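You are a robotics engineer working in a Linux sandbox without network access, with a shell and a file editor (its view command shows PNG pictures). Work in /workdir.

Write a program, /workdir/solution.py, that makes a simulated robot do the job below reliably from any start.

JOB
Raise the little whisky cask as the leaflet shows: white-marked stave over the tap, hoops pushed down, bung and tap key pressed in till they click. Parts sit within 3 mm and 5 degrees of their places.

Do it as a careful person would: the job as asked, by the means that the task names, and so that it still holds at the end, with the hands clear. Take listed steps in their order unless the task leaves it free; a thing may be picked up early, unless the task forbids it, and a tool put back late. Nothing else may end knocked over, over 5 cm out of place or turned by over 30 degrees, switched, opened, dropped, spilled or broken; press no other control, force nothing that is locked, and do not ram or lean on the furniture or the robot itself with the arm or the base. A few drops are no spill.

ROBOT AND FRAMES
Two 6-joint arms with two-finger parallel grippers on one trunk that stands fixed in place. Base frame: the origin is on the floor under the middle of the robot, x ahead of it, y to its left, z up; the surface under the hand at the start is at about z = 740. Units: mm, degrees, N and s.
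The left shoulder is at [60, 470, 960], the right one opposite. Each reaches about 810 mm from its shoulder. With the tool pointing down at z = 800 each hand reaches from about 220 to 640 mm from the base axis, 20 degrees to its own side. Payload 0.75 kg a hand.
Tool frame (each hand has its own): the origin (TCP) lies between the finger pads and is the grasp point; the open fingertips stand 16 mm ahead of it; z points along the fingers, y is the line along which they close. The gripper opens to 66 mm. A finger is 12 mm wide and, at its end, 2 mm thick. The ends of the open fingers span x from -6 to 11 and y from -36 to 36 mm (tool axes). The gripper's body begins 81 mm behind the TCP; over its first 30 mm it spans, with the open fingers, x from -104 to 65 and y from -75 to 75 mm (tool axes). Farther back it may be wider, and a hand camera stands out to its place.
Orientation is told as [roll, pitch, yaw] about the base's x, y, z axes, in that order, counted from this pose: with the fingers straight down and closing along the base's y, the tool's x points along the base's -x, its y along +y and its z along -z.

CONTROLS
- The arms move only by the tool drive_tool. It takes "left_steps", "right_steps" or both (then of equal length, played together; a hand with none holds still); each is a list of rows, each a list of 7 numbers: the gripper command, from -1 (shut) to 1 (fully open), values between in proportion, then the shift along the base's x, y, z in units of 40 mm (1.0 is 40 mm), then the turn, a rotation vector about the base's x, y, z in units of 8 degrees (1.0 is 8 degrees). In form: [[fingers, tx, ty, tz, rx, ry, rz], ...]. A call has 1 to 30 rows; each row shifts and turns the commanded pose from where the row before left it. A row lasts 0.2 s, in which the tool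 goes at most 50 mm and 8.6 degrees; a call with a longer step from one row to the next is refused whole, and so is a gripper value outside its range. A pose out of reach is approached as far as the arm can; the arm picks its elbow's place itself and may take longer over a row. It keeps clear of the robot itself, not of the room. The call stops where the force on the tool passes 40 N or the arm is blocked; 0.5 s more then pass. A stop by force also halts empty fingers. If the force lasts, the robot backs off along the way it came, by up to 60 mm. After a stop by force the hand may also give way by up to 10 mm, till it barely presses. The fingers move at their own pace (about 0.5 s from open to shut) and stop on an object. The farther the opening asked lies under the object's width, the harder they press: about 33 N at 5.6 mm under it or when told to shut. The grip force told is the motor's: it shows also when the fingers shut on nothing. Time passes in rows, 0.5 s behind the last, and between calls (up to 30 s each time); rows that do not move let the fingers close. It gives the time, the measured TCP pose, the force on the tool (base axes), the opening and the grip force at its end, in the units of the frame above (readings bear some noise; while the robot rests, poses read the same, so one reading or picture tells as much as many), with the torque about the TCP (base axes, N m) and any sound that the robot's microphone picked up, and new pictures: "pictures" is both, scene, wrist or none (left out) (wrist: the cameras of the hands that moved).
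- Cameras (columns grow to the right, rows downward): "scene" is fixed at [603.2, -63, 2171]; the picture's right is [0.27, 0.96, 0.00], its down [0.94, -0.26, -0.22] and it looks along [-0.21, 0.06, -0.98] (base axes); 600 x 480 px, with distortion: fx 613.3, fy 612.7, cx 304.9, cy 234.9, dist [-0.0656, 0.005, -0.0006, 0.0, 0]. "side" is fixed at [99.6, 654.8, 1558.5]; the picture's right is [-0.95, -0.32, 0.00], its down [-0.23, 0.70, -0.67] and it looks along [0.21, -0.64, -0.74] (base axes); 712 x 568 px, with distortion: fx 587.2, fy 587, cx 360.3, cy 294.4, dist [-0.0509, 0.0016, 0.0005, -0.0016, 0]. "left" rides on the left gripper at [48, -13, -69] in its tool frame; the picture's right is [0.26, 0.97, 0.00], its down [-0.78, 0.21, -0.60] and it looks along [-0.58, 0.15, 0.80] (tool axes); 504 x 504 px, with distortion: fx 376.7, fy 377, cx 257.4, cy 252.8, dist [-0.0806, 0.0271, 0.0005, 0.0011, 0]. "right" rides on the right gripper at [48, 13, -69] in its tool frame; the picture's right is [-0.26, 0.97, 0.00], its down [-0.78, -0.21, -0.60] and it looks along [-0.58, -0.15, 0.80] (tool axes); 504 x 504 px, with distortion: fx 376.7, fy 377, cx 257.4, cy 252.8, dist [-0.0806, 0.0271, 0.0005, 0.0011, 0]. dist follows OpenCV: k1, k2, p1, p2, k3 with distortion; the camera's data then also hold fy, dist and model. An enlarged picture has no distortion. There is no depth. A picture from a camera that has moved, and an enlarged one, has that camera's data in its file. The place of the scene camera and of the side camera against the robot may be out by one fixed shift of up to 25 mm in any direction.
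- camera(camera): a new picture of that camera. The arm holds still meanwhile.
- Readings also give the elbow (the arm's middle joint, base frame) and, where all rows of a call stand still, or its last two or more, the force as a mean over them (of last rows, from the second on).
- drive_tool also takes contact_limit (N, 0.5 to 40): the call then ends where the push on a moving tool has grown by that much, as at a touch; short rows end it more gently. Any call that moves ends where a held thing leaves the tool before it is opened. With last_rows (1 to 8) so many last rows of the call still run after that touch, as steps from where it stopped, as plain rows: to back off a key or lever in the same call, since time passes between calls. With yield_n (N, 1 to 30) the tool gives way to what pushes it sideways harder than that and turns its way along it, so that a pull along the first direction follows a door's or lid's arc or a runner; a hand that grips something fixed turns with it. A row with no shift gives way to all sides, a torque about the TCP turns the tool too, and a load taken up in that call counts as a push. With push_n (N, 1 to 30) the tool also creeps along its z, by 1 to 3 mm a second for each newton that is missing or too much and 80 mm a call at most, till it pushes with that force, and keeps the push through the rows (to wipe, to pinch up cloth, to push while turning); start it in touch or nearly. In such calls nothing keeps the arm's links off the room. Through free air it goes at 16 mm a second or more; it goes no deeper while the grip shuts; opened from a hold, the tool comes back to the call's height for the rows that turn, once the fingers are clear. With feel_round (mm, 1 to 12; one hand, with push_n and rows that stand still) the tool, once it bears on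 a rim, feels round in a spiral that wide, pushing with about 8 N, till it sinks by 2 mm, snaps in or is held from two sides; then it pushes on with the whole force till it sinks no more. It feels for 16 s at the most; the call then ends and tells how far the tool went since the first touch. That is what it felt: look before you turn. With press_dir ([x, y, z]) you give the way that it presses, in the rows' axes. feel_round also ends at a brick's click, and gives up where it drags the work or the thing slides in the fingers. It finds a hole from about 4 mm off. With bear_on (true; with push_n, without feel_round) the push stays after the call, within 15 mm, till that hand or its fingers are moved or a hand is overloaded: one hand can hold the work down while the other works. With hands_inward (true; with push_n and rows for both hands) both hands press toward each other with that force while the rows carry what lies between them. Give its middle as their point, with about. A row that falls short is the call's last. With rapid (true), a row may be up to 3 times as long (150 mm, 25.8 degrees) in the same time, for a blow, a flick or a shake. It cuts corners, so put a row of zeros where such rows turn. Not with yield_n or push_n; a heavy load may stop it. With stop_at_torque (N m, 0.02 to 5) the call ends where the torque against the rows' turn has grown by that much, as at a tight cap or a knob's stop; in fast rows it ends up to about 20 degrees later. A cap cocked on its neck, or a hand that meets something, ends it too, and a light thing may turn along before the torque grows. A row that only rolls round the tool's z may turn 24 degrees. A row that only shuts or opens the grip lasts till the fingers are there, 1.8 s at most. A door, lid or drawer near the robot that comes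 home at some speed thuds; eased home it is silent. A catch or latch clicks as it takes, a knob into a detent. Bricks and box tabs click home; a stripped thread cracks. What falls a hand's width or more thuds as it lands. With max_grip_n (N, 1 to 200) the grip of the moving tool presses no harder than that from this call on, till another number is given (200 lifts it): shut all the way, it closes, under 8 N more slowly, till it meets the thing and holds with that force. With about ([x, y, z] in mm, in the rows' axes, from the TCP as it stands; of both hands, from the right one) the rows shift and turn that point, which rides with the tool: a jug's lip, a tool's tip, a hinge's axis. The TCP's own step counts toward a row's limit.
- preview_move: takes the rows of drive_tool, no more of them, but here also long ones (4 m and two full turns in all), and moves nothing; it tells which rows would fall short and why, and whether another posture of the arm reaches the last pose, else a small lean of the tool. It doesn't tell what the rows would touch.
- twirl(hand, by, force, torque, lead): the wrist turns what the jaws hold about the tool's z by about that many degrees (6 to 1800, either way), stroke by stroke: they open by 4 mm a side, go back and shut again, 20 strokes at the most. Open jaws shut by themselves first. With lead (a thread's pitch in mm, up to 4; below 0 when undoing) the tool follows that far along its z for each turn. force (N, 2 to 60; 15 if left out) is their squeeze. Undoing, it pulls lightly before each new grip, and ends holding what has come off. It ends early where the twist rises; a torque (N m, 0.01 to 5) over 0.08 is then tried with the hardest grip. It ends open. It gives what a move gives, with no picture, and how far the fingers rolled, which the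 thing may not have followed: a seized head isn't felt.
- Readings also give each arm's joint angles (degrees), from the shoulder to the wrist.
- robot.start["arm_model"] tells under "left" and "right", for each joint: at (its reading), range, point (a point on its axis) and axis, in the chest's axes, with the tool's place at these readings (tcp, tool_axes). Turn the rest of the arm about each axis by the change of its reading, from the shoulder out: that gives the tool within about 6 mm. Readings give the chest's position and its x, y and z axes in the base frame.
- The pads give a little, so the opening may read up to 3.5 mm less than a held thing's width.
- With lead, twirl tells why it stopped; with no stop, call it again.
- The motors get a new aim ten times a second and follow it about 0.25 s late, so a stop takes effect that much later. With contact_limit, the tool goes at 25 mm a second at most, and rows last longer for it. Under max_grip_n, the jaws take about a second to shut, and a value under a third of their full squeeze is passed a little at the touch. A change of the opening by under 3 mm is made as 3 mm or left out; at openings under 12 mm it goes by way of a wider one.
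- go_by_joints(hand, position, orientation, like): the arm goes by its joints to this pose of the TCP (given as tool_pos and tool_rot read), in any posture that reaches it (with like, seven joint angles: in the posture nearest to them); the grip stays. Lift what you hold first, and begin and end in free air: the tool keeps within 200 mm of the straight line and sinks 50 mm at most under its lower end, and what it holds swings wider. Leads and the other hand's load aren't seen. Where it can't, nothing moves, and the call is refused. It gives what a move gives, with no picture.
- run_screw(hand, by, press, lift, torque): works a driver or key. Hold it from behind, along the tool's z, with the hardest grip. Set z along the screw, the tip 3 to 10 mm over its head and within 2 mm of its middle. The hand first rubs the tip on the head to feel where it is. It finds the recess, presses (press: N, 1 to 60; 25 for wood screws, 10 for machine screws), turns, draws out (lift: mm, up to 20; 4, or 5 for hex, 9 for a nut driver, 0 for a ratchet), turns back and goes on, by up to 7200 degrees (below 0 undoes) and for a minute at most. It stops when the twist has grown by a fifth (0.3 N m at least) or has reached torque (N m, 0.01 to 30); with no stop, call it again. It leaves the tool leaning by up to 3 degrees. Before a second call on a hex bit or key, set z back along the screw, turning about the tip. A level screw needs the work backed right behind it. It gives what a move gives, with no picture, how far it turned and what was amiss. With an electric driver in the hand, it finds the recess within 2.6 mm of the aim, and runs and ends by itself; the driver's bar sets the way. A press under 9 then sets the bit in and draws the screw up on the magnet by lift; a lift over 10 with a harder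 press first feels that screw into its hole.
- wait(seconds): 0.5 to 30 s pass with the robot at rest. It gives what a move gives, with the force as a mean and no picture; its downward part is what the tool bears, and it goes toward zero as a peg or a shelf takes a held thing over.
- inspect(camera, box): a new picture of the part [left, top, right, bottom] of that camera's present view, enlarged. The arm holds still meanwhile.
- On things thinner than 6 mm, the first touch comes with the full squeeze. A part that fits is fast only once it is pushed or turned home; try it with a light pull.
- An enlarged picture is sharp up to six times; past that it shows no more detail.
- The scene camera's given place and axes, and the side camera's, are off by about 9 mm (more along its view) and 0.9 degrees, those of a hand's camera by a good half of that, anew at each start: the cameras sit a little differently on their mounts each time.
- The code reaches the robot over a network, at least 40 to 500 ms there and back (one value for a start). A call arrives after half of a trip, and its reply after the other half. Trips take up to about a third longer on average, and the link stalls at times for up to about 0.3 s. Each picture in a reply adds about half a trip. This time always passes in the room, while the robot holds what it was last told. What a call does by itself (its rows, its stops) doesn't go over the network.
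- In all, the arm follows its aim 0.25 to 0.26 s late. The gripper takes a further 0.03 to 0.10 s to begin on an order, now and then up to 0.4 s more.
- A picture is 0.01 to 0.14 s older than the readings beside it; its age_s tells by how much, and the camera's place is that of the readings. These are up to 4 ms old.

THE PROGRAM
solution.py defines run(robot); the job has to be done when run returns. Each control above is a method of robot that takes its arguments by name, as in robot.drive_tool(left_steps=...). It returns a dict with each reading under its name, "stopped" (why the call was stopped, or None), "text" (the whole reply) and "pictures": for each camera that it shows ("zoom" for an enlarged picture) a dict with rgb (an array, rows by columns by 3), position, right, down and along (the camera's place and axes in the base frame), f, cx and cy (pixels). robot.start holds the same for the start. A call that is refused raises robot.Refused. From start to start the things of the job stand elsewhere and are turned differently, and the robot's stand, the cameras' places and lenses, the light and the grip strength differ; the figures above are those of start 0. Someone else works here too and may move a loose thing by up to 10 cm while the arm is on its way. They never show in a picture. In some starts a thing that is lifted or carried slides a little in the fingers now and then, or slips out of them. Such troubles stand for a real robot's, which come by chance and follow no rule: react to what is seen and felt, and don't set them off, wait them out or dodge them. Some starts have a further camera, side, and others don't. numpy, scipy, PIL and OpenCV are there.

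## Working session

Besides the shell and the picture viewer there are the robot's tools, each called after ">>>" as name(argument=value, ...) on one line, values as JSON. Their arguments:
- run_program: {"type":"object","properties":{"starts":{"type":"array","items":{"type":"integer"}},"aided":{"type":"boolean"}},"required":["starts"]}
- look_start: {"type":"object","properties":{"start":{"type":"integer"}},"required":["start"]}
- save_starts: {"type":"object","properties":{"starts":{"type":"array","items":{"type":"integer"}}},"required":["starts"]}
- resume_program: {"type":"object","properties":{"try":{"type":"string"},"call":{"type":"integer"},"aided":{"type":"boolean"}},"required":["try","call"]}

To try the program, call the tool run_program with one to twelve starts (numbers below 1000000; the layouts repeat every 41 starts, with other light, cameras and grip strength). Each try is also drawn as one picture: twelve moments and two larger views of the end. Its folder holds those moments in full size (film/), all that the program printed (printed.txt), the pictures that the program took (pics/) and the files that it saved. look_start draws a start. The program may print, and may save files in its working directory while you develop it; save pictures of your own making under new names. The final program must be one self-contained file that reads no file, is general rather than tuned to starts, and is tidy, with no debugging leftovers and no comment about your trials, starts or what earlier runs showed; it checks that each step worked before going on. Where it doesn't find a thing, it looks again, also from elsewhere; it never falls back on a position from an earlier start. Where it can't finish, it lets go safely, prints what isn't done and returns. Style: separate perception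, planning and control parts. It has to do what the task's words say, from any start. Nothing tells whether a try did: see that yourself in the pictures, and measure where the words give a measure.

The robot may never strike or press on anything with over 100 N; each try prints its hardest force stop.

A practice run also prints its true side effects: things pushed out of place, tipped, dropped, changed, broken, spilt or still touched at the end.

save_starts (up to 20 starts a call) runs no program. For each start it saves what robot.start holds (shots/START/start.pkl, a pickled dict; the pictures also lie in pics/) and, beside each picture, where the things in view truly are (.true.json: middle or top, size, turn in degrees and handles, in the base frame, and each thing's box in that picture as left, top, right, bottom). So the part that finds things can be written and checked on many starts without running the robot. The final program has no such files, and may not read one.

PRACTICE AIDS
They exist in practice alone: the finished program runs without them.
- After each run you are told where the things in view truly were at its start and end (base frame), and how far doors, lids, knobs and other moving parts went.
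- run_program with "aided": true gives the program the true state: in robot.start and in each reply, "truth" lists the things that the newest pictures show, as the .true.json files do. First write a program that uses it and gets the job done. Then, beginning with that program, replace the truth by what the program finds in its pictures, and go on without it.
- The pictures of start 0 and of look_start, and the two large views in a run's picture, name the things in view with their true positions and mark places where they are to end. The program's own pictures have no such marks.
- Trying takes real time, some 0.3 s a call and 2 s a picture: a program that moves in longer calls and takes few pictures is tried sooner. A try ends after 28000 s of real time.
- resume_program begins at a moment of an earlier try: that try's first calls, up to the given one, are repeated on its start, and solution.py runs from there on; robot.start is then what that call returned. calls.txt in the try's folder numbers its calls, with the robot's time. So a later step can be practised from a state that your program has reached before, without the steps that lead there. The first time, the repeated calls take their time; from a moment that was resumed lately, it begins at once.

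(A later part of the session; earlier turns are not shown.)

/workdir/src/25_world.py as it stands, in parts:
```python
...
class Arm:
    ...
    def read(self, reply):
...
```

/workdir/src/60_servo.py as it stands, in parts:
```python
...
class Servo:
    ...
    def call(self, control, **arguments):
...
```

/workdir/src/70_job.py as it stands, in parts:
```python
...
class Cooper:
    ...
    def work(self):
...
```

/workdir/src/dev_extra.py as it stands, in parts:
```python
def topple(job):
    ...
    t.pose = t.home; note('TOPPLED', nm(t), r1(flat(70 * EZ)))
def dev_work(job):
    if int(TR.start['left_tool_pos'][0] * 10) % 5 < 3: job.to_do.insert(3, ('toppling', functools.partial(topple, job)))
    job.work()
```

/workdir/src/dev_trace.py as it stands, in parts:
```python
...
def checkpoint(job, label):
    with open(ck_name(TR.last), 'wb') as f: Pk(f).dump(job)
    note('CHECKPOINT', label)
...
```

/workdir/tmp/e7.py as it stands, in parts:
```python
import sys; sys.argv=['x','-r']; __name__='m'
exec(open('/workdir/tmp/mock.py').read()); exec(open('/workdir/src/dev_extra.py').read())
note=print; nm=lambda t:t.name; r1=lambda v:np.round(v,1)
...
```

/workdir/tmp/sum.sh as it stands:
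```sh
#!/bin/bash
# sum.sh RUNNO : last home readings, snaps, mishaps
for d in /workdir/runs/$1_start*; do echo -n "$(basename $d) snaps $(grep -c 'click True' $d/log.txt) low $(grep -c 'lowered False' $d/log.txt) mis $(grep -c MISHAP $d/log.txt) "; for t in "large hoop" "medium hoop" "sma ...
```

>>> run_program(starts=[41,42,84,61,103,63,65,67,68,69,70,95])

```text
start 41: the program ran to its end; ended at 1710 s after 786 calls; force stops 0; side effects: none; picture: runs/028_start41/film.png
truly, at the start (base frame, mm): marked tap stave middle [361.0, 131.0, 815.0], turned 0.0 degrees; oak stave middle [425.0, 316.0, 815.0], turned 0.0 degrees; oak stave middle [425.0, 279.0, 815.0], turned 0.0 degrees; oak stave middle [425.0, 242.0, 815.0], turned 0.0 degrees; oak stave middle [425.0, 205.0, 815.0], turned 0.0 degrees; oak stave middle [425.0, 168.0, 815.0], turned 0.0 degrees; oak stave middle [425.0, 131.0, 815.0], turned 0.0 degrees; oak stave middle [361.0, 316.0, 815.0], turned 0.0 degrees; oak stave middle [361.0, 279.0, 815.0], turned 0.0 degrees; oak stave middle [361.0, 242.0, 815.0], turned 0.0 degrees; oak stave middle [361.0, 205.0, 815.0], turned 0.0 degrees; oak stave middle [361.0, 168.0, 815.0], turned 0.0 degrees; large hoop middle [255.0, -170.0, 747.0], turned 90.0 degrees; medium hoop middle [496.0, -242.0, 747.0], turned -91.0 degrees; small hoop middle [249.0, 299.0, 747.0], turned 94.0 degrees; cask lid middle [219.0, 136.0, 757.0], turned 91.0 degrees
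truly, at the end (base frame, mm): marked tap stave middle [295.0, -5.0, 872.0], turned -90.0 degrees; oak stave middle [302.0, 23.0, 872.0], turned -120.0 degrees; oak stave middle [322.0, 43.0, 872.0], turned -150.0 degrees; oak stave middle [406.0, -5.0, 872.0], turned 90.0 degrees; oak stave middle [398.0, 23.0, 872.0], turned 120.0 degrees; oak stave middle [378.0, 43.0, 872.0], turned 150.0 degrees; oak stave middle [350.0, 50.0, 872.0], turned 180.0 degrees; oak stave middle [350.0, -60.0, 872.0], turned 0.0 degrees; oak stave middle [378.0, -53.0, 872.0], turned 30.0 degrees; oak stave middle [398.0, -33.0, 872.0], turned 60.0 degrees; oak stave middle [322.0, -53.0, 872.0], turned -30.0 degrees; oak stave middle [302.0, -33.0, 872.0], turned -60.0 degrees; large hoop middle [350.0, -5.0, 843.0], turned -35.0 degrees; medium hoop middle [350.0, -5.0, 882.0], turned 11.0 degrees; small hoop middle [350.0, -5.0, 923.0], turned -52.0 degrees; cask lid middle [350.0, -5.0, 951.0], turned -134.0 degrees
calls 786 sim 1709.5 real 1747

start 42: the program ran to its end; ended at 65 s after 30 calls; force stops 0; side effects: none; picture: runs/028_start42/film.png
truly, at the start (base frame, mm): marked tap stave middle [361.0, 181.0, 815.0], turned 0.0 degrees; oak stave middle [425.0, 366.0, 815.0], turned 0.0 degrees; oak stave middle [425.0, 329.0, 815.0], turned 0.0 degrees; oak stave middle [425.0, 292.0, 815.0], turned 0.0 degrees; oak stave middle [425.0, 255.0, 815.0], turned 0.0 degrees; oak stave middle [425.0, 218.0, 815.0], turned 0.0 degrees; oak stave middle [425.0, 181.0, 815.0], turned 0.0 degrees; oak stave middle [361.0, 366.0, 815.0], turned 0.0 degrees; oak stave middle [361.0, 329.0, 815.0], turned 0.0 degrees; oak stave middle [361.0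, 292.0, 815.0], turned 0.0 degrees; oak stave middle [361.0, 255.0, 815.0], turned 0.0 degrees; oak stave middle [361.0, 218.0, 815.0], turned 0.0 degrees; large hoop middle [255.0, -120.0, 747.0], turned 90.0 degrees; medium hoop middle [488.0, -135.0, 747.0], turned -76.0 degrees; small hoop middle [249.0, 362.0, 747.0], turned 82.0 degrees; cask lid middle [232.0, 185.0, 757.0], turned 89.0 degrees
truly, at the end (base frame, mm): marked tap stave middle [361.0, 181.0, 815.0], turned 0.0 degrees; oak stave middle [425.0, 366.0, 815.0], turned 0.0 degrees; oak stave middle [425.0, 329.0, 815.0], turned 0.0 degrees; oak stave middle [425.0, 292.0, 815.0], turned 0.0 degrees; oak stave middle [425.0, 255.0, 815.0], turned 0.0 degrees; oak stave middle [425.0, 218.0, 815.0], turned 0.0 degrees; oak stave middle [425.0, 181.0, 815.0], turned 0.0 degrees; oak stave middle [361.0, 366.0, 815.0], turned 0.0 degrees; oak stave middle [361.0, 329.0, 815.0], turned 0.0 degrees; oak stave middle [361.0, 292.0, 815.0], turned 0.0 degrees; oak stave middle [361.0, 255.0, 815.0], turned 0.0 degrees; oak stave middle [361.0, 218.0, 815.0], turned 0.0 degrees; large hoop middle [255.0, -120.0, 747.0], turned 90.0 degrees; medium hoop middle [488.0, -135.0, 747.0], turned -76.0 degrees; small hoop middle [249.0, 362.0, 747.0], turned 82.0 degrees; cask lid middle [232.0, 185.0, 757.0], turned 89.0 degrees
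[0])
                                                                                 ~~~~~~~~~~^^^^^^^^^^^^^^^^^^^^^^^^^^
  File "solution.py", line 2691, in checkpoint
    with open(ck_name(TR.last), 'wb') as f: Pk(f).dump(job)
                                            ~~~~~~~~~~^^^^^
_pickle.PicklingError: Can't pickle <function topple at 0x7f066114fb00>: import of module '<run_path>' failed

calls 30 sim 64.6 real 51

start 84: the program ran to its end; ended at 58 s after 24 calls; force stops 0; side effects: none; picture: runs/028_start84/film.png
truly, at the start (base frame, mm): marked tap stave middle [411.0, 130.0, 815.0], turned 0.0 degrees; oak stave middle [475.0, 315.0, 815.0], turned 0.0 degrees; oak stave middle [475.0, 278.0, 815.0], turned 0.0 degrees; oak stave middle [475.0, 241.0, 815.0], turned 0.0 degrees; oak stave middle [475.0, 204.0, 815.0], turned 0.0 degrees; oak stave middle [475.0, 167.0, 815.0], turned 0.0 degrees; oak stave middle [475.0, 130.0, 815.0], turned 0.0 degrees; oak stave middle [411.0, 315.0, 815.0], turned 0.0 degrees; oak stave middle [411.0, 278.0, 815.0], turned 0.0 degrees; oak stave middle [411.0, 241.0, 815.0], turned 0.0 degrees; oak stave middle [411.0, 204.0, 815.0], turned 0.0 degrees; oak stave middle [411.0, 167.0, 815.0], turned 0.0 degrees; large hoop middle [359.0, -194.0, 747.0], turned 78.0 degrees; medium hoop middle [532.0, -196.0, 747.0], turned 21.0 degrees; small hoop middle [293.0, 317.0, 747.0], turned 0.0 degrees; cask lid middle [299.0, 151.0, 757.0], turned 95.0 degrees
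truly, at the end (base frame, mm): marked tap stave middle [411.0, 130.0, 815.0], turned 0.0 degrees; oak stave middle [475.0, 315.0, 815.0], turned 0.0 degrees; oak stave middle [475.0, 278.0, 815.0], turned 0.0 degrees; oak stave middle [475.0, 241.0, 815.0], turned 0.0 degrees; oak stave middle [475.0, 204.0, 815.0], turned 0.0 degrees; oak stave middle [475.0, 167.0, 815.0], turned 0.0 degrees; oak stave middle [475.0, 130.0, 815.0], turned 0.0 degrees; oak stave middle [411.0, 315.0, 815.0], turned 0.0 degrees; oak stave middle [411.0, 278.0, 815.0], turned 0.0 degrees; oak stave middle [411.0, 241.0, 815.0], turned 0.0 degrees; oak stave middle [411.0, 204.0, 815.0], turned 0.0 degrees; oak stave middle [411.0, 167.0, 815.0], turned 0.0 degrees; large hoop middle [359.0, -194.0, 747.0], turned 78.0 degrees; medium hoop middle [532.0, -196.0, 747.0], turned 21.0 degrees; small hoop middle [293.0, 317.0, 747.0], turned 0.0 degrees; cask lid middle [299.0, 151.0, 757.0], turned 95.0 degrees
[0])
                                                                                 ~~~~~~~~~~^^^^^^^^^^^^^^^^^^^^^^^^^^
  File "solution.py", line 2691, in checkpoint
    with open(ck_name(TR.last), 'wb') as f: Pk(f).dump(job)
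                                            ~~~~~~~~~~^^^^^
_pickle.PicklingError: Can't pickle <function topple at 0x7f165366fb00>: import of module '<run_path>' failed

calls 24 sim 57.6 real 51

start 61: the program ran to its end; ended at 59 s after 24 calls; force stops 0; side effects: none; picture: runs/028_start61/film.png
truly, at the start (base frame, mm): marked tap stave middle [361.0, 181.0, 815.0], turned 0.0 degrees; oak stave middle [425.0, 366.0, 815.0], turned 0.0 degrees; oak stave middle [425.0, 329.0, 815.0], turned 0.0 degrees; oak stave middle [425.0, 292.0, 815.0], turned 0.0 degrees; oak stave middle [425.0, 255.0, 815.0], turned 0.0 degrees; oak stave middle [425.0, 218.0, 815.0], turned 0.0 degrees; oak stave middle [425.0, 181.0, 815.0], turned 0.0 degrees; oak stave middle [361.0, 366.0, 815.0], turned 0.0 degrees; oak stave middle [361.0, 329.0, 815.0], turned 0.0 degrees; oak stave middle [361.0, 292.0, 815.0], turned 0.0 degrees; oak stave middle [361.0, 255.0, 815.0], turned 0.0 degrees; oak stave middle [361.0, 218.0, 815.0], turned 0.0 degrees; large hoop middle [295.0, -158.0, 747.0], turned 74.0 degrees; medium hoop middle [485.0, -136.0, 747.0], turned 10.0 degrees; small hoop middle [236.0, 360.0, 747.0], turned 84.0 degrees; cask lid middle [240.0, 193.0, 757.0], turned 82.0 degrees
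truly, at the end (base frame, mm): marked tap stave middle [361.0, 181.0, 815.0], turned 0.0 degrees; oak stave middle [425.0, 366.0, 815.0], turned 0.0 degrees; oak stave middle [425.0, 329.0, 815.0], turned 0.0 degrees; oak stave middle [425.0, 292.0, 815.0], turned 0.0 degrees; oak stave middle [425.0, 255.0, 815.0], turned 0.0 degrees; oak stave middle [425.0, 218.0, 815.0], turned 0.0 degrees; oak stave middle [425.0, 181.0, 815.0], turned 0.0 degrees; oak stave middle [361.0, 366.0, 815.0], turned 0.0 degrees; oak stave middle [361.0, 329.0, 815.0], turned 0.0 degrees; oak stave middle [361.0, 292.0, 815.0], turned 0.0 degrees; oak stave middle [361.0, 255.0, 815.0], turned 0.0 degrees; oak stave middle [361.0, 218.0, 815.0], turned 0.0 degrees; large hoop middle [295.0, -158.0, 747.0], turned 74.0 degrees; medium hoop middle [485.0, -136.0, 747.0], turned 10.0 degrees; small hoop middle [236.0, 360.0, 747.0], turned 84.0 degrees; cask lid middle [240.0, 193.0, 757.0], turned 82.0 degrees
[0])
                                                                                 ~~~~~~~~~~^^^^^^^^^^^^^^^^^^^^^^^^^^
  File "solution.py", line 2691, in checkpoint
    with open(ck_name(TR.last), 'wb') as f: Pk(f).dump(job)
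                                            ~~~~~~~~~~^^^^^
_pickle.PicklingError: Can't pickle <function topple at 0x7ff89f57fb00>: import of module '<run_path>' failed

calls 24 sim 58.8 real 45

start 103: the program ran to its end; ended at 42 s after 19 calls; force stops 0; side effects: none; picture: runs/028_start103/film.png
truly, at the start (base frame, mm): marked tap stave middle [461.0, 80.0, 815.0], turned 0.0 degrees; oak stave middle [525.0, 265.0, 815.0], turned 0.0 degrees; oak stave middle [525.0, 228.0, 815.0], turned 0.0 degrees; oak stave middle [525.0, 191.0, 815.0], turned 0.0 degrees; oak stave middle [525.0, 154.0, 815.0], turned 0.0 degrees; oak stave middle [525.0, 117.0, 815.0], turned 0.0 degrees; oak stave middle [525.0, 80.0, 815.0], turned 0.0 degrees; oak stave middle [461.0, 265.0, 815.0], turned 0.0 degrees; oak stave middle [461.0, 228.0, 815.0], turned 0.0 degrees; oak stave middle [461.0, 191.0, 815.0], turned 0.0 degrees; oak stave middle [461.0, 154.0, 815.0], turned 0.0 degrees; oak stave middle [461.0, 117.0, 815.0], turned 0.0 degrees; large hoop middle [373.0, -225.0, 747.0], turned -90.0 degrees; medium hoop middle [578.0, -239.0, 747.0], turned 101.0 degrees; small hoop middle [325.0, 241.0, 747.0], turned 87.0 degrees; cask lid middle [360.0, 99.0, 757.0], turned 91.0 degrees
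truly, at the end (base frame, mm): marked tap stave middle [461.0, 80.0, 815.0], turned 0.0 degrees; oak stave middle [525.0, 265.0, 815.0], turned 0.0 degrees; oak stave middle [525.0, 228.0, 815.0], turned 0.0 degrees; oak stave middle [525.0, 191.0, 815.0], turned 0.0 degrees; oak stave middle [525.0, 154.0, 815.0], turned 0.0 degrees; oak stave middle [525.0, 117.0, 815.0], turned 0.0 degrees; oak stave middle [525.0, 80.0, 815.0], turned 0.0 degrees; oak stave middle [461.0, 265.0, 815.0], turned 0.0 degrees; oak stave middle [461.0, 228.0, 815.0], turned 0.0 degrees; oak stave middle [461.0, 191.0, 815.0], turned 0.0 degrees; oak stave middle [461.0, 154.0, 815.0], turned 0.0 degrees; oak stave middle [461.0, 117.0, 815.0], turned 0.0 degrees; large hoop middle [373.0, -225.0, 747.0], turned -90.0 degrees; medium hoop middle [578.0, -239.0, 747.0], turned 101.0 degrees; small hoop middle [325.0, 241.0, 747.0], turned 87.0 degrees; cask lid middle [360.0, 99.0, 757.0], turned 91.0 degrees
[0])
                                                                                 ~~~~~~~~~~^^^^^^^^^^^^^^^^^^^^^^^^^^
  File "solution.py", line 2691, in checkpoint
    with open(ck_name(TR.last), 'wb') as f: Pk(f).dump(job)
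                                            ~~~~~~~~~~^^^^^
_pickle.PicklingError: Can't pickle <function topple at 0x7f536fb07b00>: import of module '<run_path>' failed

calls 19 sim 42.2 real 36

start 63: the program ran to its end; ended at 52 s after 22 calls; force stops 0; side effects: none; picture: runs/028_start63/film.png
truly, at the start (base frame, mm): marked tap stave middle [411.0, 130.0, 815.0], turned 0.0 degrees; oak stave middle [475.0, 315.0, 815.0], turned 0.0 degrees; oak stave middle [475.0, 278.0, 815.0], turned 0.0 degrees; oak stave middle [475.0, 241.0, 815.0], turned 0.0 degrees; oak stave middle [475.0, 204.0, 815.0], turned 0.0 degrees; oak stave middle [475.0, 167.0, 815.0], turned 0.0 degrees; oak stave middle [475.0, 130.0, 815.0], turned 0.0 degrees; oak stave middle [411.0, 315.0, 815.0], turned 0.0 degrees; oak stave middle [411.0, 278.0, 815.0], turned 0.0 degrees; oak stave middle [411.0, 241.0, 815.0], turned 0.0 degrees; oak stave middle [411.0, 204.0, 815.0], turned 0.0 degrees; oak stave middle [411.0, 167.0, 815.0], turned 0.0 degrees; large hoop middle [323.0, -176.0, 747.0], turned 91.0 degrees; medium hoop middle [535.0, -185.0, 747.0], turned 109.0 degrees; small hoop middle [287.0, 291.0, 747.0], turned 93.0 degrees; cask lid middle [311.0, 145.0, 757.0], turned 91.0 degrees
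truly, at the end (base frame, mm): marked tap stave middle [411.0, 130.0, 815.0], turned 0.0 degrees; oak stave middle [475.0, 315.0, 815.0], turned 0.0 degrees; oak stave middle [475.0, 278.0, 815.0], turned 0.0 degrees; oak stave middle [475.0, 241.0, 815.0], turned 0.0 degrees; oak stave middle [475.0, 204.0, 815.0], turned 0.0 degrees; oak stave middle [475.0, 167.0, 815.0], turned 0.0 degrees; oak stave middle [475.0, 130.0, 815.0], turned 0.0 degrees; oak stave middle [411.0, 315.0, 815.0], turned 0.0 degrees; oak stave middle [411.0, 278.0, 815.0], turned 0.0 degrees; oak stave middle [411.0, 241.0, 815.0], turned 0.0 degrees; oak stave middle [411.0, 204.0, 815.0], turned 0.0 degrees; oak stave middle [411.0, 167.0, 815.0], turned 0.0 degrees; large hoop middle [323.0, -176.0, 747.0], turned 91.0 degrees; medium hoop middle [535.0, -185.0, 747.0], turned 109.0 degrees; small hoop middle [287.0, 291.0, 747.0], turned 93.0 degrees; cask lid middle [311.0, 145.0, 757.0], turned 91.0 degrees
[0])
                                                                                 ~~~~~~~~~~^^^^^^^^^^^^^^^^^^^^^^^^^^
  File "solution.py", line 2691, in checkpoint
    with open(ck_name(TR.last), 'wb') as f: Pk(f).dump(job)
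                                            ~~~~~~~~~~^^^^^
_pickle.PicklingError: Can't pickle <function topple at 0x7f48555f7b00>: import of module '<run_path>' failed

calls 22 sim 52.1 real 41

start 65: the program ran to its end; ended at 1592 s after 801 calls; force stops 0; side effects: none; picture: runs/028_start65/film.png
truly, at the start (base frame, mm): marked tap stave middle [411.0, 130.0, 815.0], turned 0.0 degrees; oak stave middle [475.0, 315.0, 815.0], turned 0.0 degrees; oak stave middle [475.0, 278.0, 815.0], turned 0.0 degrees; oak stave middle [475.0, 241.0, 815.0], turned 0.0 degrees; oak stave middle [475.0, 204.0, 815.0], turned 0.0 degrees; oak stave middle [475.0, 167.0, 815.0], turned 0.0 degrees; oak stave middle [475.0, 130.0, 815.0], turned 0.0 degrees; oak stave middle [411.0, 315.0, 815.0], turned 0.0 degrees; oak stave middle [411.0, 278.0, 815.0], turned 0.0 degrees; oak stave middle [411.0, 241.0, 815.0], turned 0.0 degrees; oak stave middle [411.0, 204.0, 815.0], turned 0.0 degrees; oak stave middle [411.0, 167.0, 815.0], turned 0.0 degrees; large hoop middle [305.0, -170.0, 747.0], turned 90.0 degrees; medium hoop middle [483.0, -198.0, 747.0], turned 16.0 degrees; small hoop middle [305.0, 295.0, 747.0], turned 75.0 degrees; cask lid middle [295.0, 138.0, 757.0], turned 89.0 degrees
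truly, at the end (base frame, mm): marked tap stave middle [345.0, -5.0, 872.0], turned -90.0 degrees; oak stave middle [352.0, -33.0, 872.0], turned -60.0 degrees; oak stave middle [372.0, 43.0, 872.0], turned -150.0 degrees; oak stave middle [449.0, 22.0, 872.0], turned 120.0 degrees; oak stave middle [428.0, 43.0, 872.0], turned 150.0 degrees; oak stave middle [400.0, 50.0, 872.0], turned 180.0 degrees; oak stave middle [352.0, 22.0, 872.0], turned -120.0 degrees; oak stave middle [428.0, -53.0, 872.0], turned 30.0 degrees; oak stave middle [448.0, -33.0, 872.0], turned 60.0 degrees; oak stave middle [400.0, -60.0, 872.0], turned 0.0 degrees; oak stave middle [373.0, -53.0, 872.0], turned -30.0 degrees; oak stave middle [456.0, -6.0, 872.0], turned 89.0 degrees; large hoop middle [400.0, -5.0, 844.0], turned -3.0 degrees; medium hoop middle [400.0, -5.0, 883.0], turned 108.0 degrees; small hoop middle [400.0, -5.0, 924.0], turned -102.0 degrees; cask lid middle [400.0, -5.0, 951.0], turned 140.0 degrees
calls 801 sim 1592.0 real 1627

start 67: the program ran to its end; ended at 1696 s after 823 calls; force stops 0; side effects: none; picture: runs/028_start67/film.png
truly, at the start (base frame, mm): marked tap stave middle [411.0, 330.0, 815.0], turned 0.0 degrees; oak stave middle [475.0, 515.0, 815.0], turned 0.0 degrees; oak stave middle [475.0, 478.0, 815.0], turned 0.0 degrees; oak stave middle [475.0, 441.0, 815.0], turned 0.0 degrees; oak stave middle [475.0, 404.0, 815.0], turned 0.0 degrees; oak stave middle [475.0, 367.0, 815.0], turned 0.0 degrees; oak stave middle [475.0, 330.0, 815.0], turned 0.0 degrees; oak stave middle [411.0, 515.0, 815.0], turned 0.0 degrees; oak stave middle [411.0, 478.0, 815.0], turned 0.0 degrees; oak stave middle [411.0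, 441.0, 815.0], turned 0.0 degrees; oak stave middle [411.0, 404.0, 815.0], turned 0.0 degrees; oak stave middle [411.0, 367.0, 815.0], turned 0.0 degrees; large hoop middle [335.0, 23.0, 747.0], turned -91.0 degrees; medium hoop middle [504.0, -24.0, 747.0], turned 10.0 degrees; small hoop middle [293.0, 491.0, 747.0], turned 84.0 degrees; cask lid middle [295.0, 347.0, 757.0], turned 92.0 degrees
truly, at the end (base frame, mm): marked tap stave middle [345.0, 195.0, 872.0], turned -90.0 degrees; oak stave middle [456.0, 195.0, 872.0], turned 90.0 degrees; oak stave middle [448.0, 223.0, 872.0], turned 120.0 degrees; oak stave middle [352.0, 222.0, 872.0], turned -120.0 degrees; oak stave middle [428.0, 243.0, 872.0], turned 150.0 degrees; oak stave middle [372.0, 147.0, 872.0], turned -30.0 degrees; oak stave middle [400.0, 139.0, 872.0], turned 0.0 degrees; oak stave middle [448.0, 167.0, 872.0], turned 60.0 degrees; oak stave middle [372.0, 243.0, 872.0], turned -150.0 degrees; oak stave middle [400.0, 250.0, 872.0], turned -180.0 degrees; oak stave middle [428.0, 147.0, 872.0], turned 30.0 degrees; oak stave middle [352.0, 167.0, 872.0], turned -60.0 degrees; large hoop middle [400.0, 195.0, 844.0], turned 101.0 degrees; medium hoop middle [400.0, 195.0, 884.0], turned -2.0 degrees; small hoop middle [400.0, 195.0, 923.0], turned -174.0 degrees; cask lid middle [400.0, 196.0, 951.0], turned 8.0 degrees
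Trying again: stopped in row 7 (left hand): the held thing left the tool; the commanded pose is now the measured one
calls 823 sim 1696.3 real 1708

start 68: the program ran to its end; ended at 66 s after 24 calls; force stops 0; side effects: none; picture: runs/028_start68/film.png
truly, at the start (base frame, mm): marked tap stave middle [411.0, 230.0, 815.0], turned 0.0 degrees; oak stave middle [475.0, 415.0, 815.0], turned 0.0 degrees; oak stave middle [475.0, 378.0, 815.0], turned 0.0 degrees; oak stave middle [475.0, 341.0, 815.0], turned 0.0 degrees; oak stave middle [475.0, 304.0, 815.0], turned 0.0 degrees; oak stave middle [475.0, 267.0, 815.0], turned 0.0 degrees; oak stave middle [475.0, 230.0, 815.0], turned 0.0 degrees; oak stave middle [411.0, 415.0, 815.0], turned 0.0 degrees; oak stave middle [411.0, 378.0, 815.0], turned 0.0 degrees; oak stave middle [411.0, 341.0, 815.0], turned 0.0 degrees; oak stave middle [411.0, 304.0, 815.0], turned 0.0 degrees; oak stave middle [411.0, 267.0, 815.0], turned 0.0 degrees; large hoop middle [327.0, -75.0, 747.0], turned 87.0 degrees; medium hoop middle [551.0, -166.0, 747.0], turned -69.0 degrees; small hoop middle [302.0, 405.0, 747.0], turned 97.0 degrees; cask lid middle [292.0, 233.0, 757.0], turned 90.0 degrees
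truly, at the end (base frame, mm): marked tap stave middle [411.0, 230.0, 815.0], turned 0.0 degrees; oak stave middle [475.0, 415.0, 815.0], turned 0.0 degrees; oak stave middle [475.0, 378.0, 815.0], turned 0.0 degrees; oak stave middle [475.0, 341.0, 815.0], turned 0.0 degrees; oak stave middle [475.0, 304.0, 815.0], turned 0.0 degrees; oak stave middle [475.0, 267.0, 815.0], turned 0.0 degrees; oak stave middle [475.0, 230.0, 815.0], turned 0.0 degrees; oak stave middle [411.0, 415.0, 815.0], turned 0.0 degrees; oak stave middle [411.0, 378.0, 815.0], turned 0.0 degrees; oak stave middle [411.0, 341.0, 815.0], turned 0.0 degrees; oak stave middle [411.0, 304.0, 815.0], turned 0.0 degrees; oak stave middle [411.0, 267.0, 815.0], turned 0.0 degrees; large hoop middle [327.0, -75.0, 747.0], turned 87.0 degrees; medium hoop middle [551.0, -166.0, 747.0], turned -69.0 degrees; small hoop middle [302.0, 405.0, 747.0], turned 97.0 degrees; cask lid middle [292.0, 233.0, 757.0], turned 90.0 degrees
[0])
                                                                                 ~~~~~~~~~~^^^^^^^^^^^^^^^^^^^^^^^^^^
  File "solution.py", line 2691, in checkpoint
    with open(ck_name(TR.last), 'wb') as f: Pk(f).dump(job)
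                                            ~~~~~~~~~~^^^^^
_pickle.PicklingError: Can't pickle <function topple at 0x7fa9738dbb00>: import of module '<run_path>' failed

calls 24 sim 65.6 real 47

start 69: the program ran to its end; ended at 2057 s after 993 calls; force stops 0; side effects: none; picture: runs/028_start69/film.png
truly, at the start (base frame, mm): marked tap stave middle [411.0, 130.0, 815.0], turned 0.0 degrees; oak stave middle [475.0, 315.0, 815.0], turned 0.0 degrees; oak stave middle [475.0, 278.0, 815.0], turned 0.0 degrees; oak stave middle [475.0, 241.0, 815.0], turned 0.0 degrees; oak stave middle [475.0, 204.0, 815.0], turned 0.0 degrees; oak stave middle [475.0, 167.0, 815.0], turned 0.0 degrees; oak stave middle [475.0, 130.0, 815.0], turned 0.0 degrees; oak stave middle [411.0, 315.0, 815.0], turned 0.0 degrees; oak stave middle [411.0, 278.0, 815.0], turned 0.0 degrees; oak stave middle [411.0, 241.0, 815.0], turned 0.0 degrees; oak stave middle [411.0, 204.0, 815.0], turned 0.0 degrees; oak stave middle [411.0, 167.0, 815.0], turned 0.0 degrees; large hoop middle [286.0, -168.0, 747.0], turned 94.0 degrees; medium hoop middle [535.0, -243.0, 747.0], turned -85.0 degrees; small hoop middle [281.0, 292.0, 747.0], turned 99.0 degrees; cask lid middle [287.0, 148.0, 757.0], turned 89.0 degrees
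truly, at the end (base frame, mm): marked tap stave middle [345.0, -5.0, 872.0], turned -90.0 degrees; oak stave middle [400.0, 50.0, 872.0], turned 180.0 degrees; oak stave middle [448.0, 23.0, 872.0], turned 120.0 degrees; oak stave middle [456.0, -5.0, 872.0], turned 90.0 degrees; oak stave middle [428.0, 43.0, 872.0], turned 150.0 degrees; oak stave middle [373.0, 43.0, 872.0], turned -150.0 degrees; oak stave middle [352.0, 23.0, 872.0], turned -120.0 degrees; oak stave middle [428.0, -53.0, 872.0], turned 30.0 degrees; oak stave middle [448.0, -33.0, 872.0], turned 60.0 degrees; oak stave middle [400.0, -60.0, 872.0], turned 0.0 degrees; oak stave middle [372.0, -53.0, 872.0], turned -30.0 degrees; oak stave middle [352.0, -33.0, 872.0], turned -60.0 degrees; large hoop middle [400.0, -5.0, 844.0], turned -83.0 degrees; medium hoop middle [400.0, -5.0, 882.0], turned -42.0 degrees; small hoop middle [400.0, -5.0, 921.0], turned -65.0 degrees; cask lid middle [400.0, -5.0, 951.0], turned 121.0 degrees
calls 993 sim 2056.9 real 2054

start 70: the program ran to its end; ended at 67 s after 25 calls; force stops 0; side effects: none; picture: runs/028_start70/film.png
truly, at the start (base frame, mm): marked tap stave middle [411.0, 280.0, 815.0], turned 0.0 degrees; oak stave middle [475.0, 465.0, 815.0], turned 0.0 degrees; oak stave middle [475.0, 428.0, 815.0], turned 0.0 degrees; oak stave middle [475.0, 391.0, 815.0], turned 0.0 degrees; oak stave middle [475.0, 354.0, 815.0], turned 0.0 degrees; oak stave middle [475.0, 317.0, 815.0], turned 0.0 degrees; oak stave middle [475.0, 280.0, 815.0], turned 0.0 degrees; oak stave middle [411.0, 465.0, 815.0], turned 0.0 degrees; oak stave middle [411.0, 428.0, 815.0], turned 0.0 degrees; oak stave middle [411.0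, 391.0, 815.0], turned 0.0 degrees; oak stave middle [411.0, 354.0, 815.0], turned 0.0 degrees; oak stave middle [411.0, 317.0, 815.0], turned 0.0 degrees; large hoop middle [300.0, -36.0, 747.0], turned 109.0 degrees; medium hoop middle [476.0, -29.0, 747.0], turned 78.0 degrees; small hoop middle [291.0, 446.0, 747.0], turned 110.0 degrees; cask lid middle [292.0, 283.0, 757.0], turned 90.0 degrees
truly, at the end (base frame, mm): marked tap stave middle [411.0, 280.0, 815.0], turned 0.0 degrees; oak stave middle [475.0, 465.0, 815.0], turned 0.0 degrees; oak stave middle [475.0, 428.0, 815.0], turned 0.0 degrees; oak stave middle [475.0, 391.0, 815.0], turned 0.0 degrees; oak stave middle [475.0, 354.0, 815.0], turned 0.0 degrees; oak stave middle [475.0, 317.0, 815.0], turned 0.0 degrees; oak stave middle [475.0, 280.0, 815.0], turned 0.0 degrees; oak stave middle [411.0, 465.0, 815.0], turned 0.0 degrees; oak stave middle [411.0, 428.0, 815.0], turned 0.0 degrees; oak stave middle [411.0, 391.0, 815.0], turned 0.0 degrees; oak stave middle [411.0, 354.0, 815.0], turned 0.0 degrees; oak stave middle [411.0, 317.0, 815.0], turned 0.0 degrees; large hoop middle [300.0, -36.0, 747.0], turned 109.0 degrees; medium hoop middle [476.0, -29.0, 747.0], turned 78.0 degrees; small hoop middle [291.0, 446.0, 747.0], turned 110.0 degrees; cask lid middle [292.0, 283.0, 757.0], turned 90.0 degrees
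[0])
                                                                                 ~~~~~~~~~~^^^^^^^^^^^^^^^^^^^^^^^^^^
  File "solution.py", line 2691, in checkpoint
    with open(ck_name(TR.last), 'wb') as f: Pk(f).dump(job)
                                            ~~~~~~~~~~^^^^^
_pickle.PicklingError: Can't pickle <function topple at 0x7ff93261bb00>: import of module '<run_path>' failed

calls 25 sim 66.9 real 61

start 95: the program ran to its end; ended at 60 s after 23 calls; force stops 0; side effects: none; picture: runs/028_start95/film.png
truly, at the start (base frame, mm): marked tap stave middle [511.0, 230.0, 815.0], turned 0.0 degrees; oak stave middle [575.0, 415.0, 815.0], turned 0.0 degrees; oak stave middle [575.0, 378.0, 815.0], turned 0.0 degrees; oak stave middle [575.0, 341.0, 815.0], turned 0.0 degrees; oak stave middle [575.0, 304.0, 815.0], turned 0.0 degrees; oak stave middle [575.0, 267.0, 815.0], turned 0.0 degrees; oak stave middle [575.0, 230.0, 815.0], turned 0.0 degrees; oak stave middle [511.0, 415.0, 815.0], turned 0.0 degrees; oak stave middle [511.0, 378.0, 815.0], turned 0.0 degrees; oak stave middle [511.0, 341.0, 815.0], turned 0.0 degrees; oak stave middle [511.0, 304.0, 815.0], turned 0.0 degrees; oak stave middle [511.0, 267.0, 815.0], turned 0.0 degrees; large hoop middle [383.0, -77.0, 747.0], turned 88.0 degrees; medium hoop middle [628.0, -108.0, 747.0], turned 154.0 degrees; small hoop middle [393.0, 391.0, 747.0], turned 84.0 degrees; cask lid middle [385.0, 239.0, 757.0], turned 85.0 degrees
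truly, at the end (base frame, mm): marked tap stave middle [511.0, 230.0, 815.0], turned 0.0 degrees; oak stave middle [575.0, 415.0, 815.0], turned 0.0 degrees; oak stave middle [575.0, 378.0, 815.0], turned 0.0 degrees; oak stave middle [575.0, 341.0, 815.0], turned 0.0 degrees; oak stave middle [575.0, 304.0, 815.0], turned 0.0 degrees; oak stave middle [575.0, 267.0, 815.0], turned 0.0 degrees; oak stave middle [575.0, 230.0, 815.0], turned 0.0 degrees; oak stave middle [511.0, 415.0, 815.0], turned 0.0 degrees; oak stave middle [511.0, 378.0, 815.0], turned 0.0 degrees; oak stave middle [511.0, 341.0, 815.0], turned 0.0 degrees; oak stave middle [511.0, 304.0, 815.0], turned 0.0 degrees; oak stave middle [511.0, 267.0, 815.0], turned 0.0 degrees; large hoop middle [383.0, -77.0, 747.0], turned 88.0 degrees; medium hoop middle [628.0, -108.0, 747.0], turned 154.0 degrees; small hoop middle [393.0, 391.0, 747.0], turned 84.0 degrees; cask lid middle [385.0, 239.0, 757.0], turned 85.0 degrees
[0])
                                                                                 ~~~~~~~~~~^^^^^^^^^^^^^^^^^^^^^^^^^^
  File "solution.py", line 2691, in checkpoint
    with open(ck_name(TR.last), 'wb') as f: Pk(f).dump(job)
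                                            ~~~~~~~~~~^^^^^
_pickle.PicklingError: Can't pickle <function topple at 0x7f4948bb7b00>: import of module '<run_path>' failed

calls 23 sim 59.4 real 42
```

```bash
cd /workdir
tmp/sum.sh 028 | grep -v "snaps 0"; python3 - <<'E'
s=open('src/dev_extra.py').read()
s=s[:s.index('def dev_work')]+'''def dev_work(job):
    for _ in range(3):
        job.to_do[0][1](); del job.to_do[0]
    topple(job)
    hand = next(iter(job.hands.values())); hand.servo.call('wait', seconds=0.5); checkpoint(job, 'toppled')
    job.work()
'''
open('src/dev_extra.py','w').write(s)
E
grep -c "TAKE.*stave" runs/028_start{41,65,67,69}/log.txt; grep "CHECKPOINT" runs/028_start69/log.txt
```

```text
028_start41 snaps 2 low 1 mis 0 [1.4,0.4,1.8] [-0.7,0.9,-0.8] [1.2,1.2,0.7] [0.6,-0.3,-0.1] [0.8,0.6,2.7] [0.7,1.5,0.2,1.1] 
028_start65 snaps 2 low 0 mis 0 [1.3,0.3,2.0] [1.0,2.1,1.8] [1.2,2.3,-1.0] [0.3,-0.0,-0.2] [0.5,-0.3,-2.6] [0.6,0.3,0.2,-0.9] 
028_start67 snaps 2 low 0 mis 1 [1.2,-1.7,-1.1] [1.5,0.2,-2.0] [1.0,-2.5,1.8] [0.3,-0.5,0.1] [-0.5,-0.7,0.1] [0.7,-1.2,0.1,0.5] 
028_start69 snaps 2 low 2 mis 0 [1.5,-1.1,1.4] [-0.5,0.2,-0.8] [-1.2,0.0,-1.2] [0.5,-0.5,0.0] [0.1,-0.0,0.3] [0.9,1.0,-0.7,0.4] 
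runs/028_start41/log.txt:13
runs/028_start65/log.txt:14
runs/028_start67/log.txt:12
runs/028_start69/log.txt:14
  26   61.6 CHECKPOINT before finding the parts
  45  104.0 CHECKPOINT before raising the staves
 404  817.5 CHECKPOINT before closing the ring
 410  834.5 CHECKPOINT before fitting the large hoop
 575 1180.0 CHECKPOINT before fitting the medium hoop
 681 1413.7 CHECKPOINT before fitting the small hoop
 799 1642.4 CHECKPOINT before pressing in the lid
 847 1730.4 CHECKPOINT before pressing in the bung
 901 1838.2 CHECKPOINT before pressing in the tap key
```

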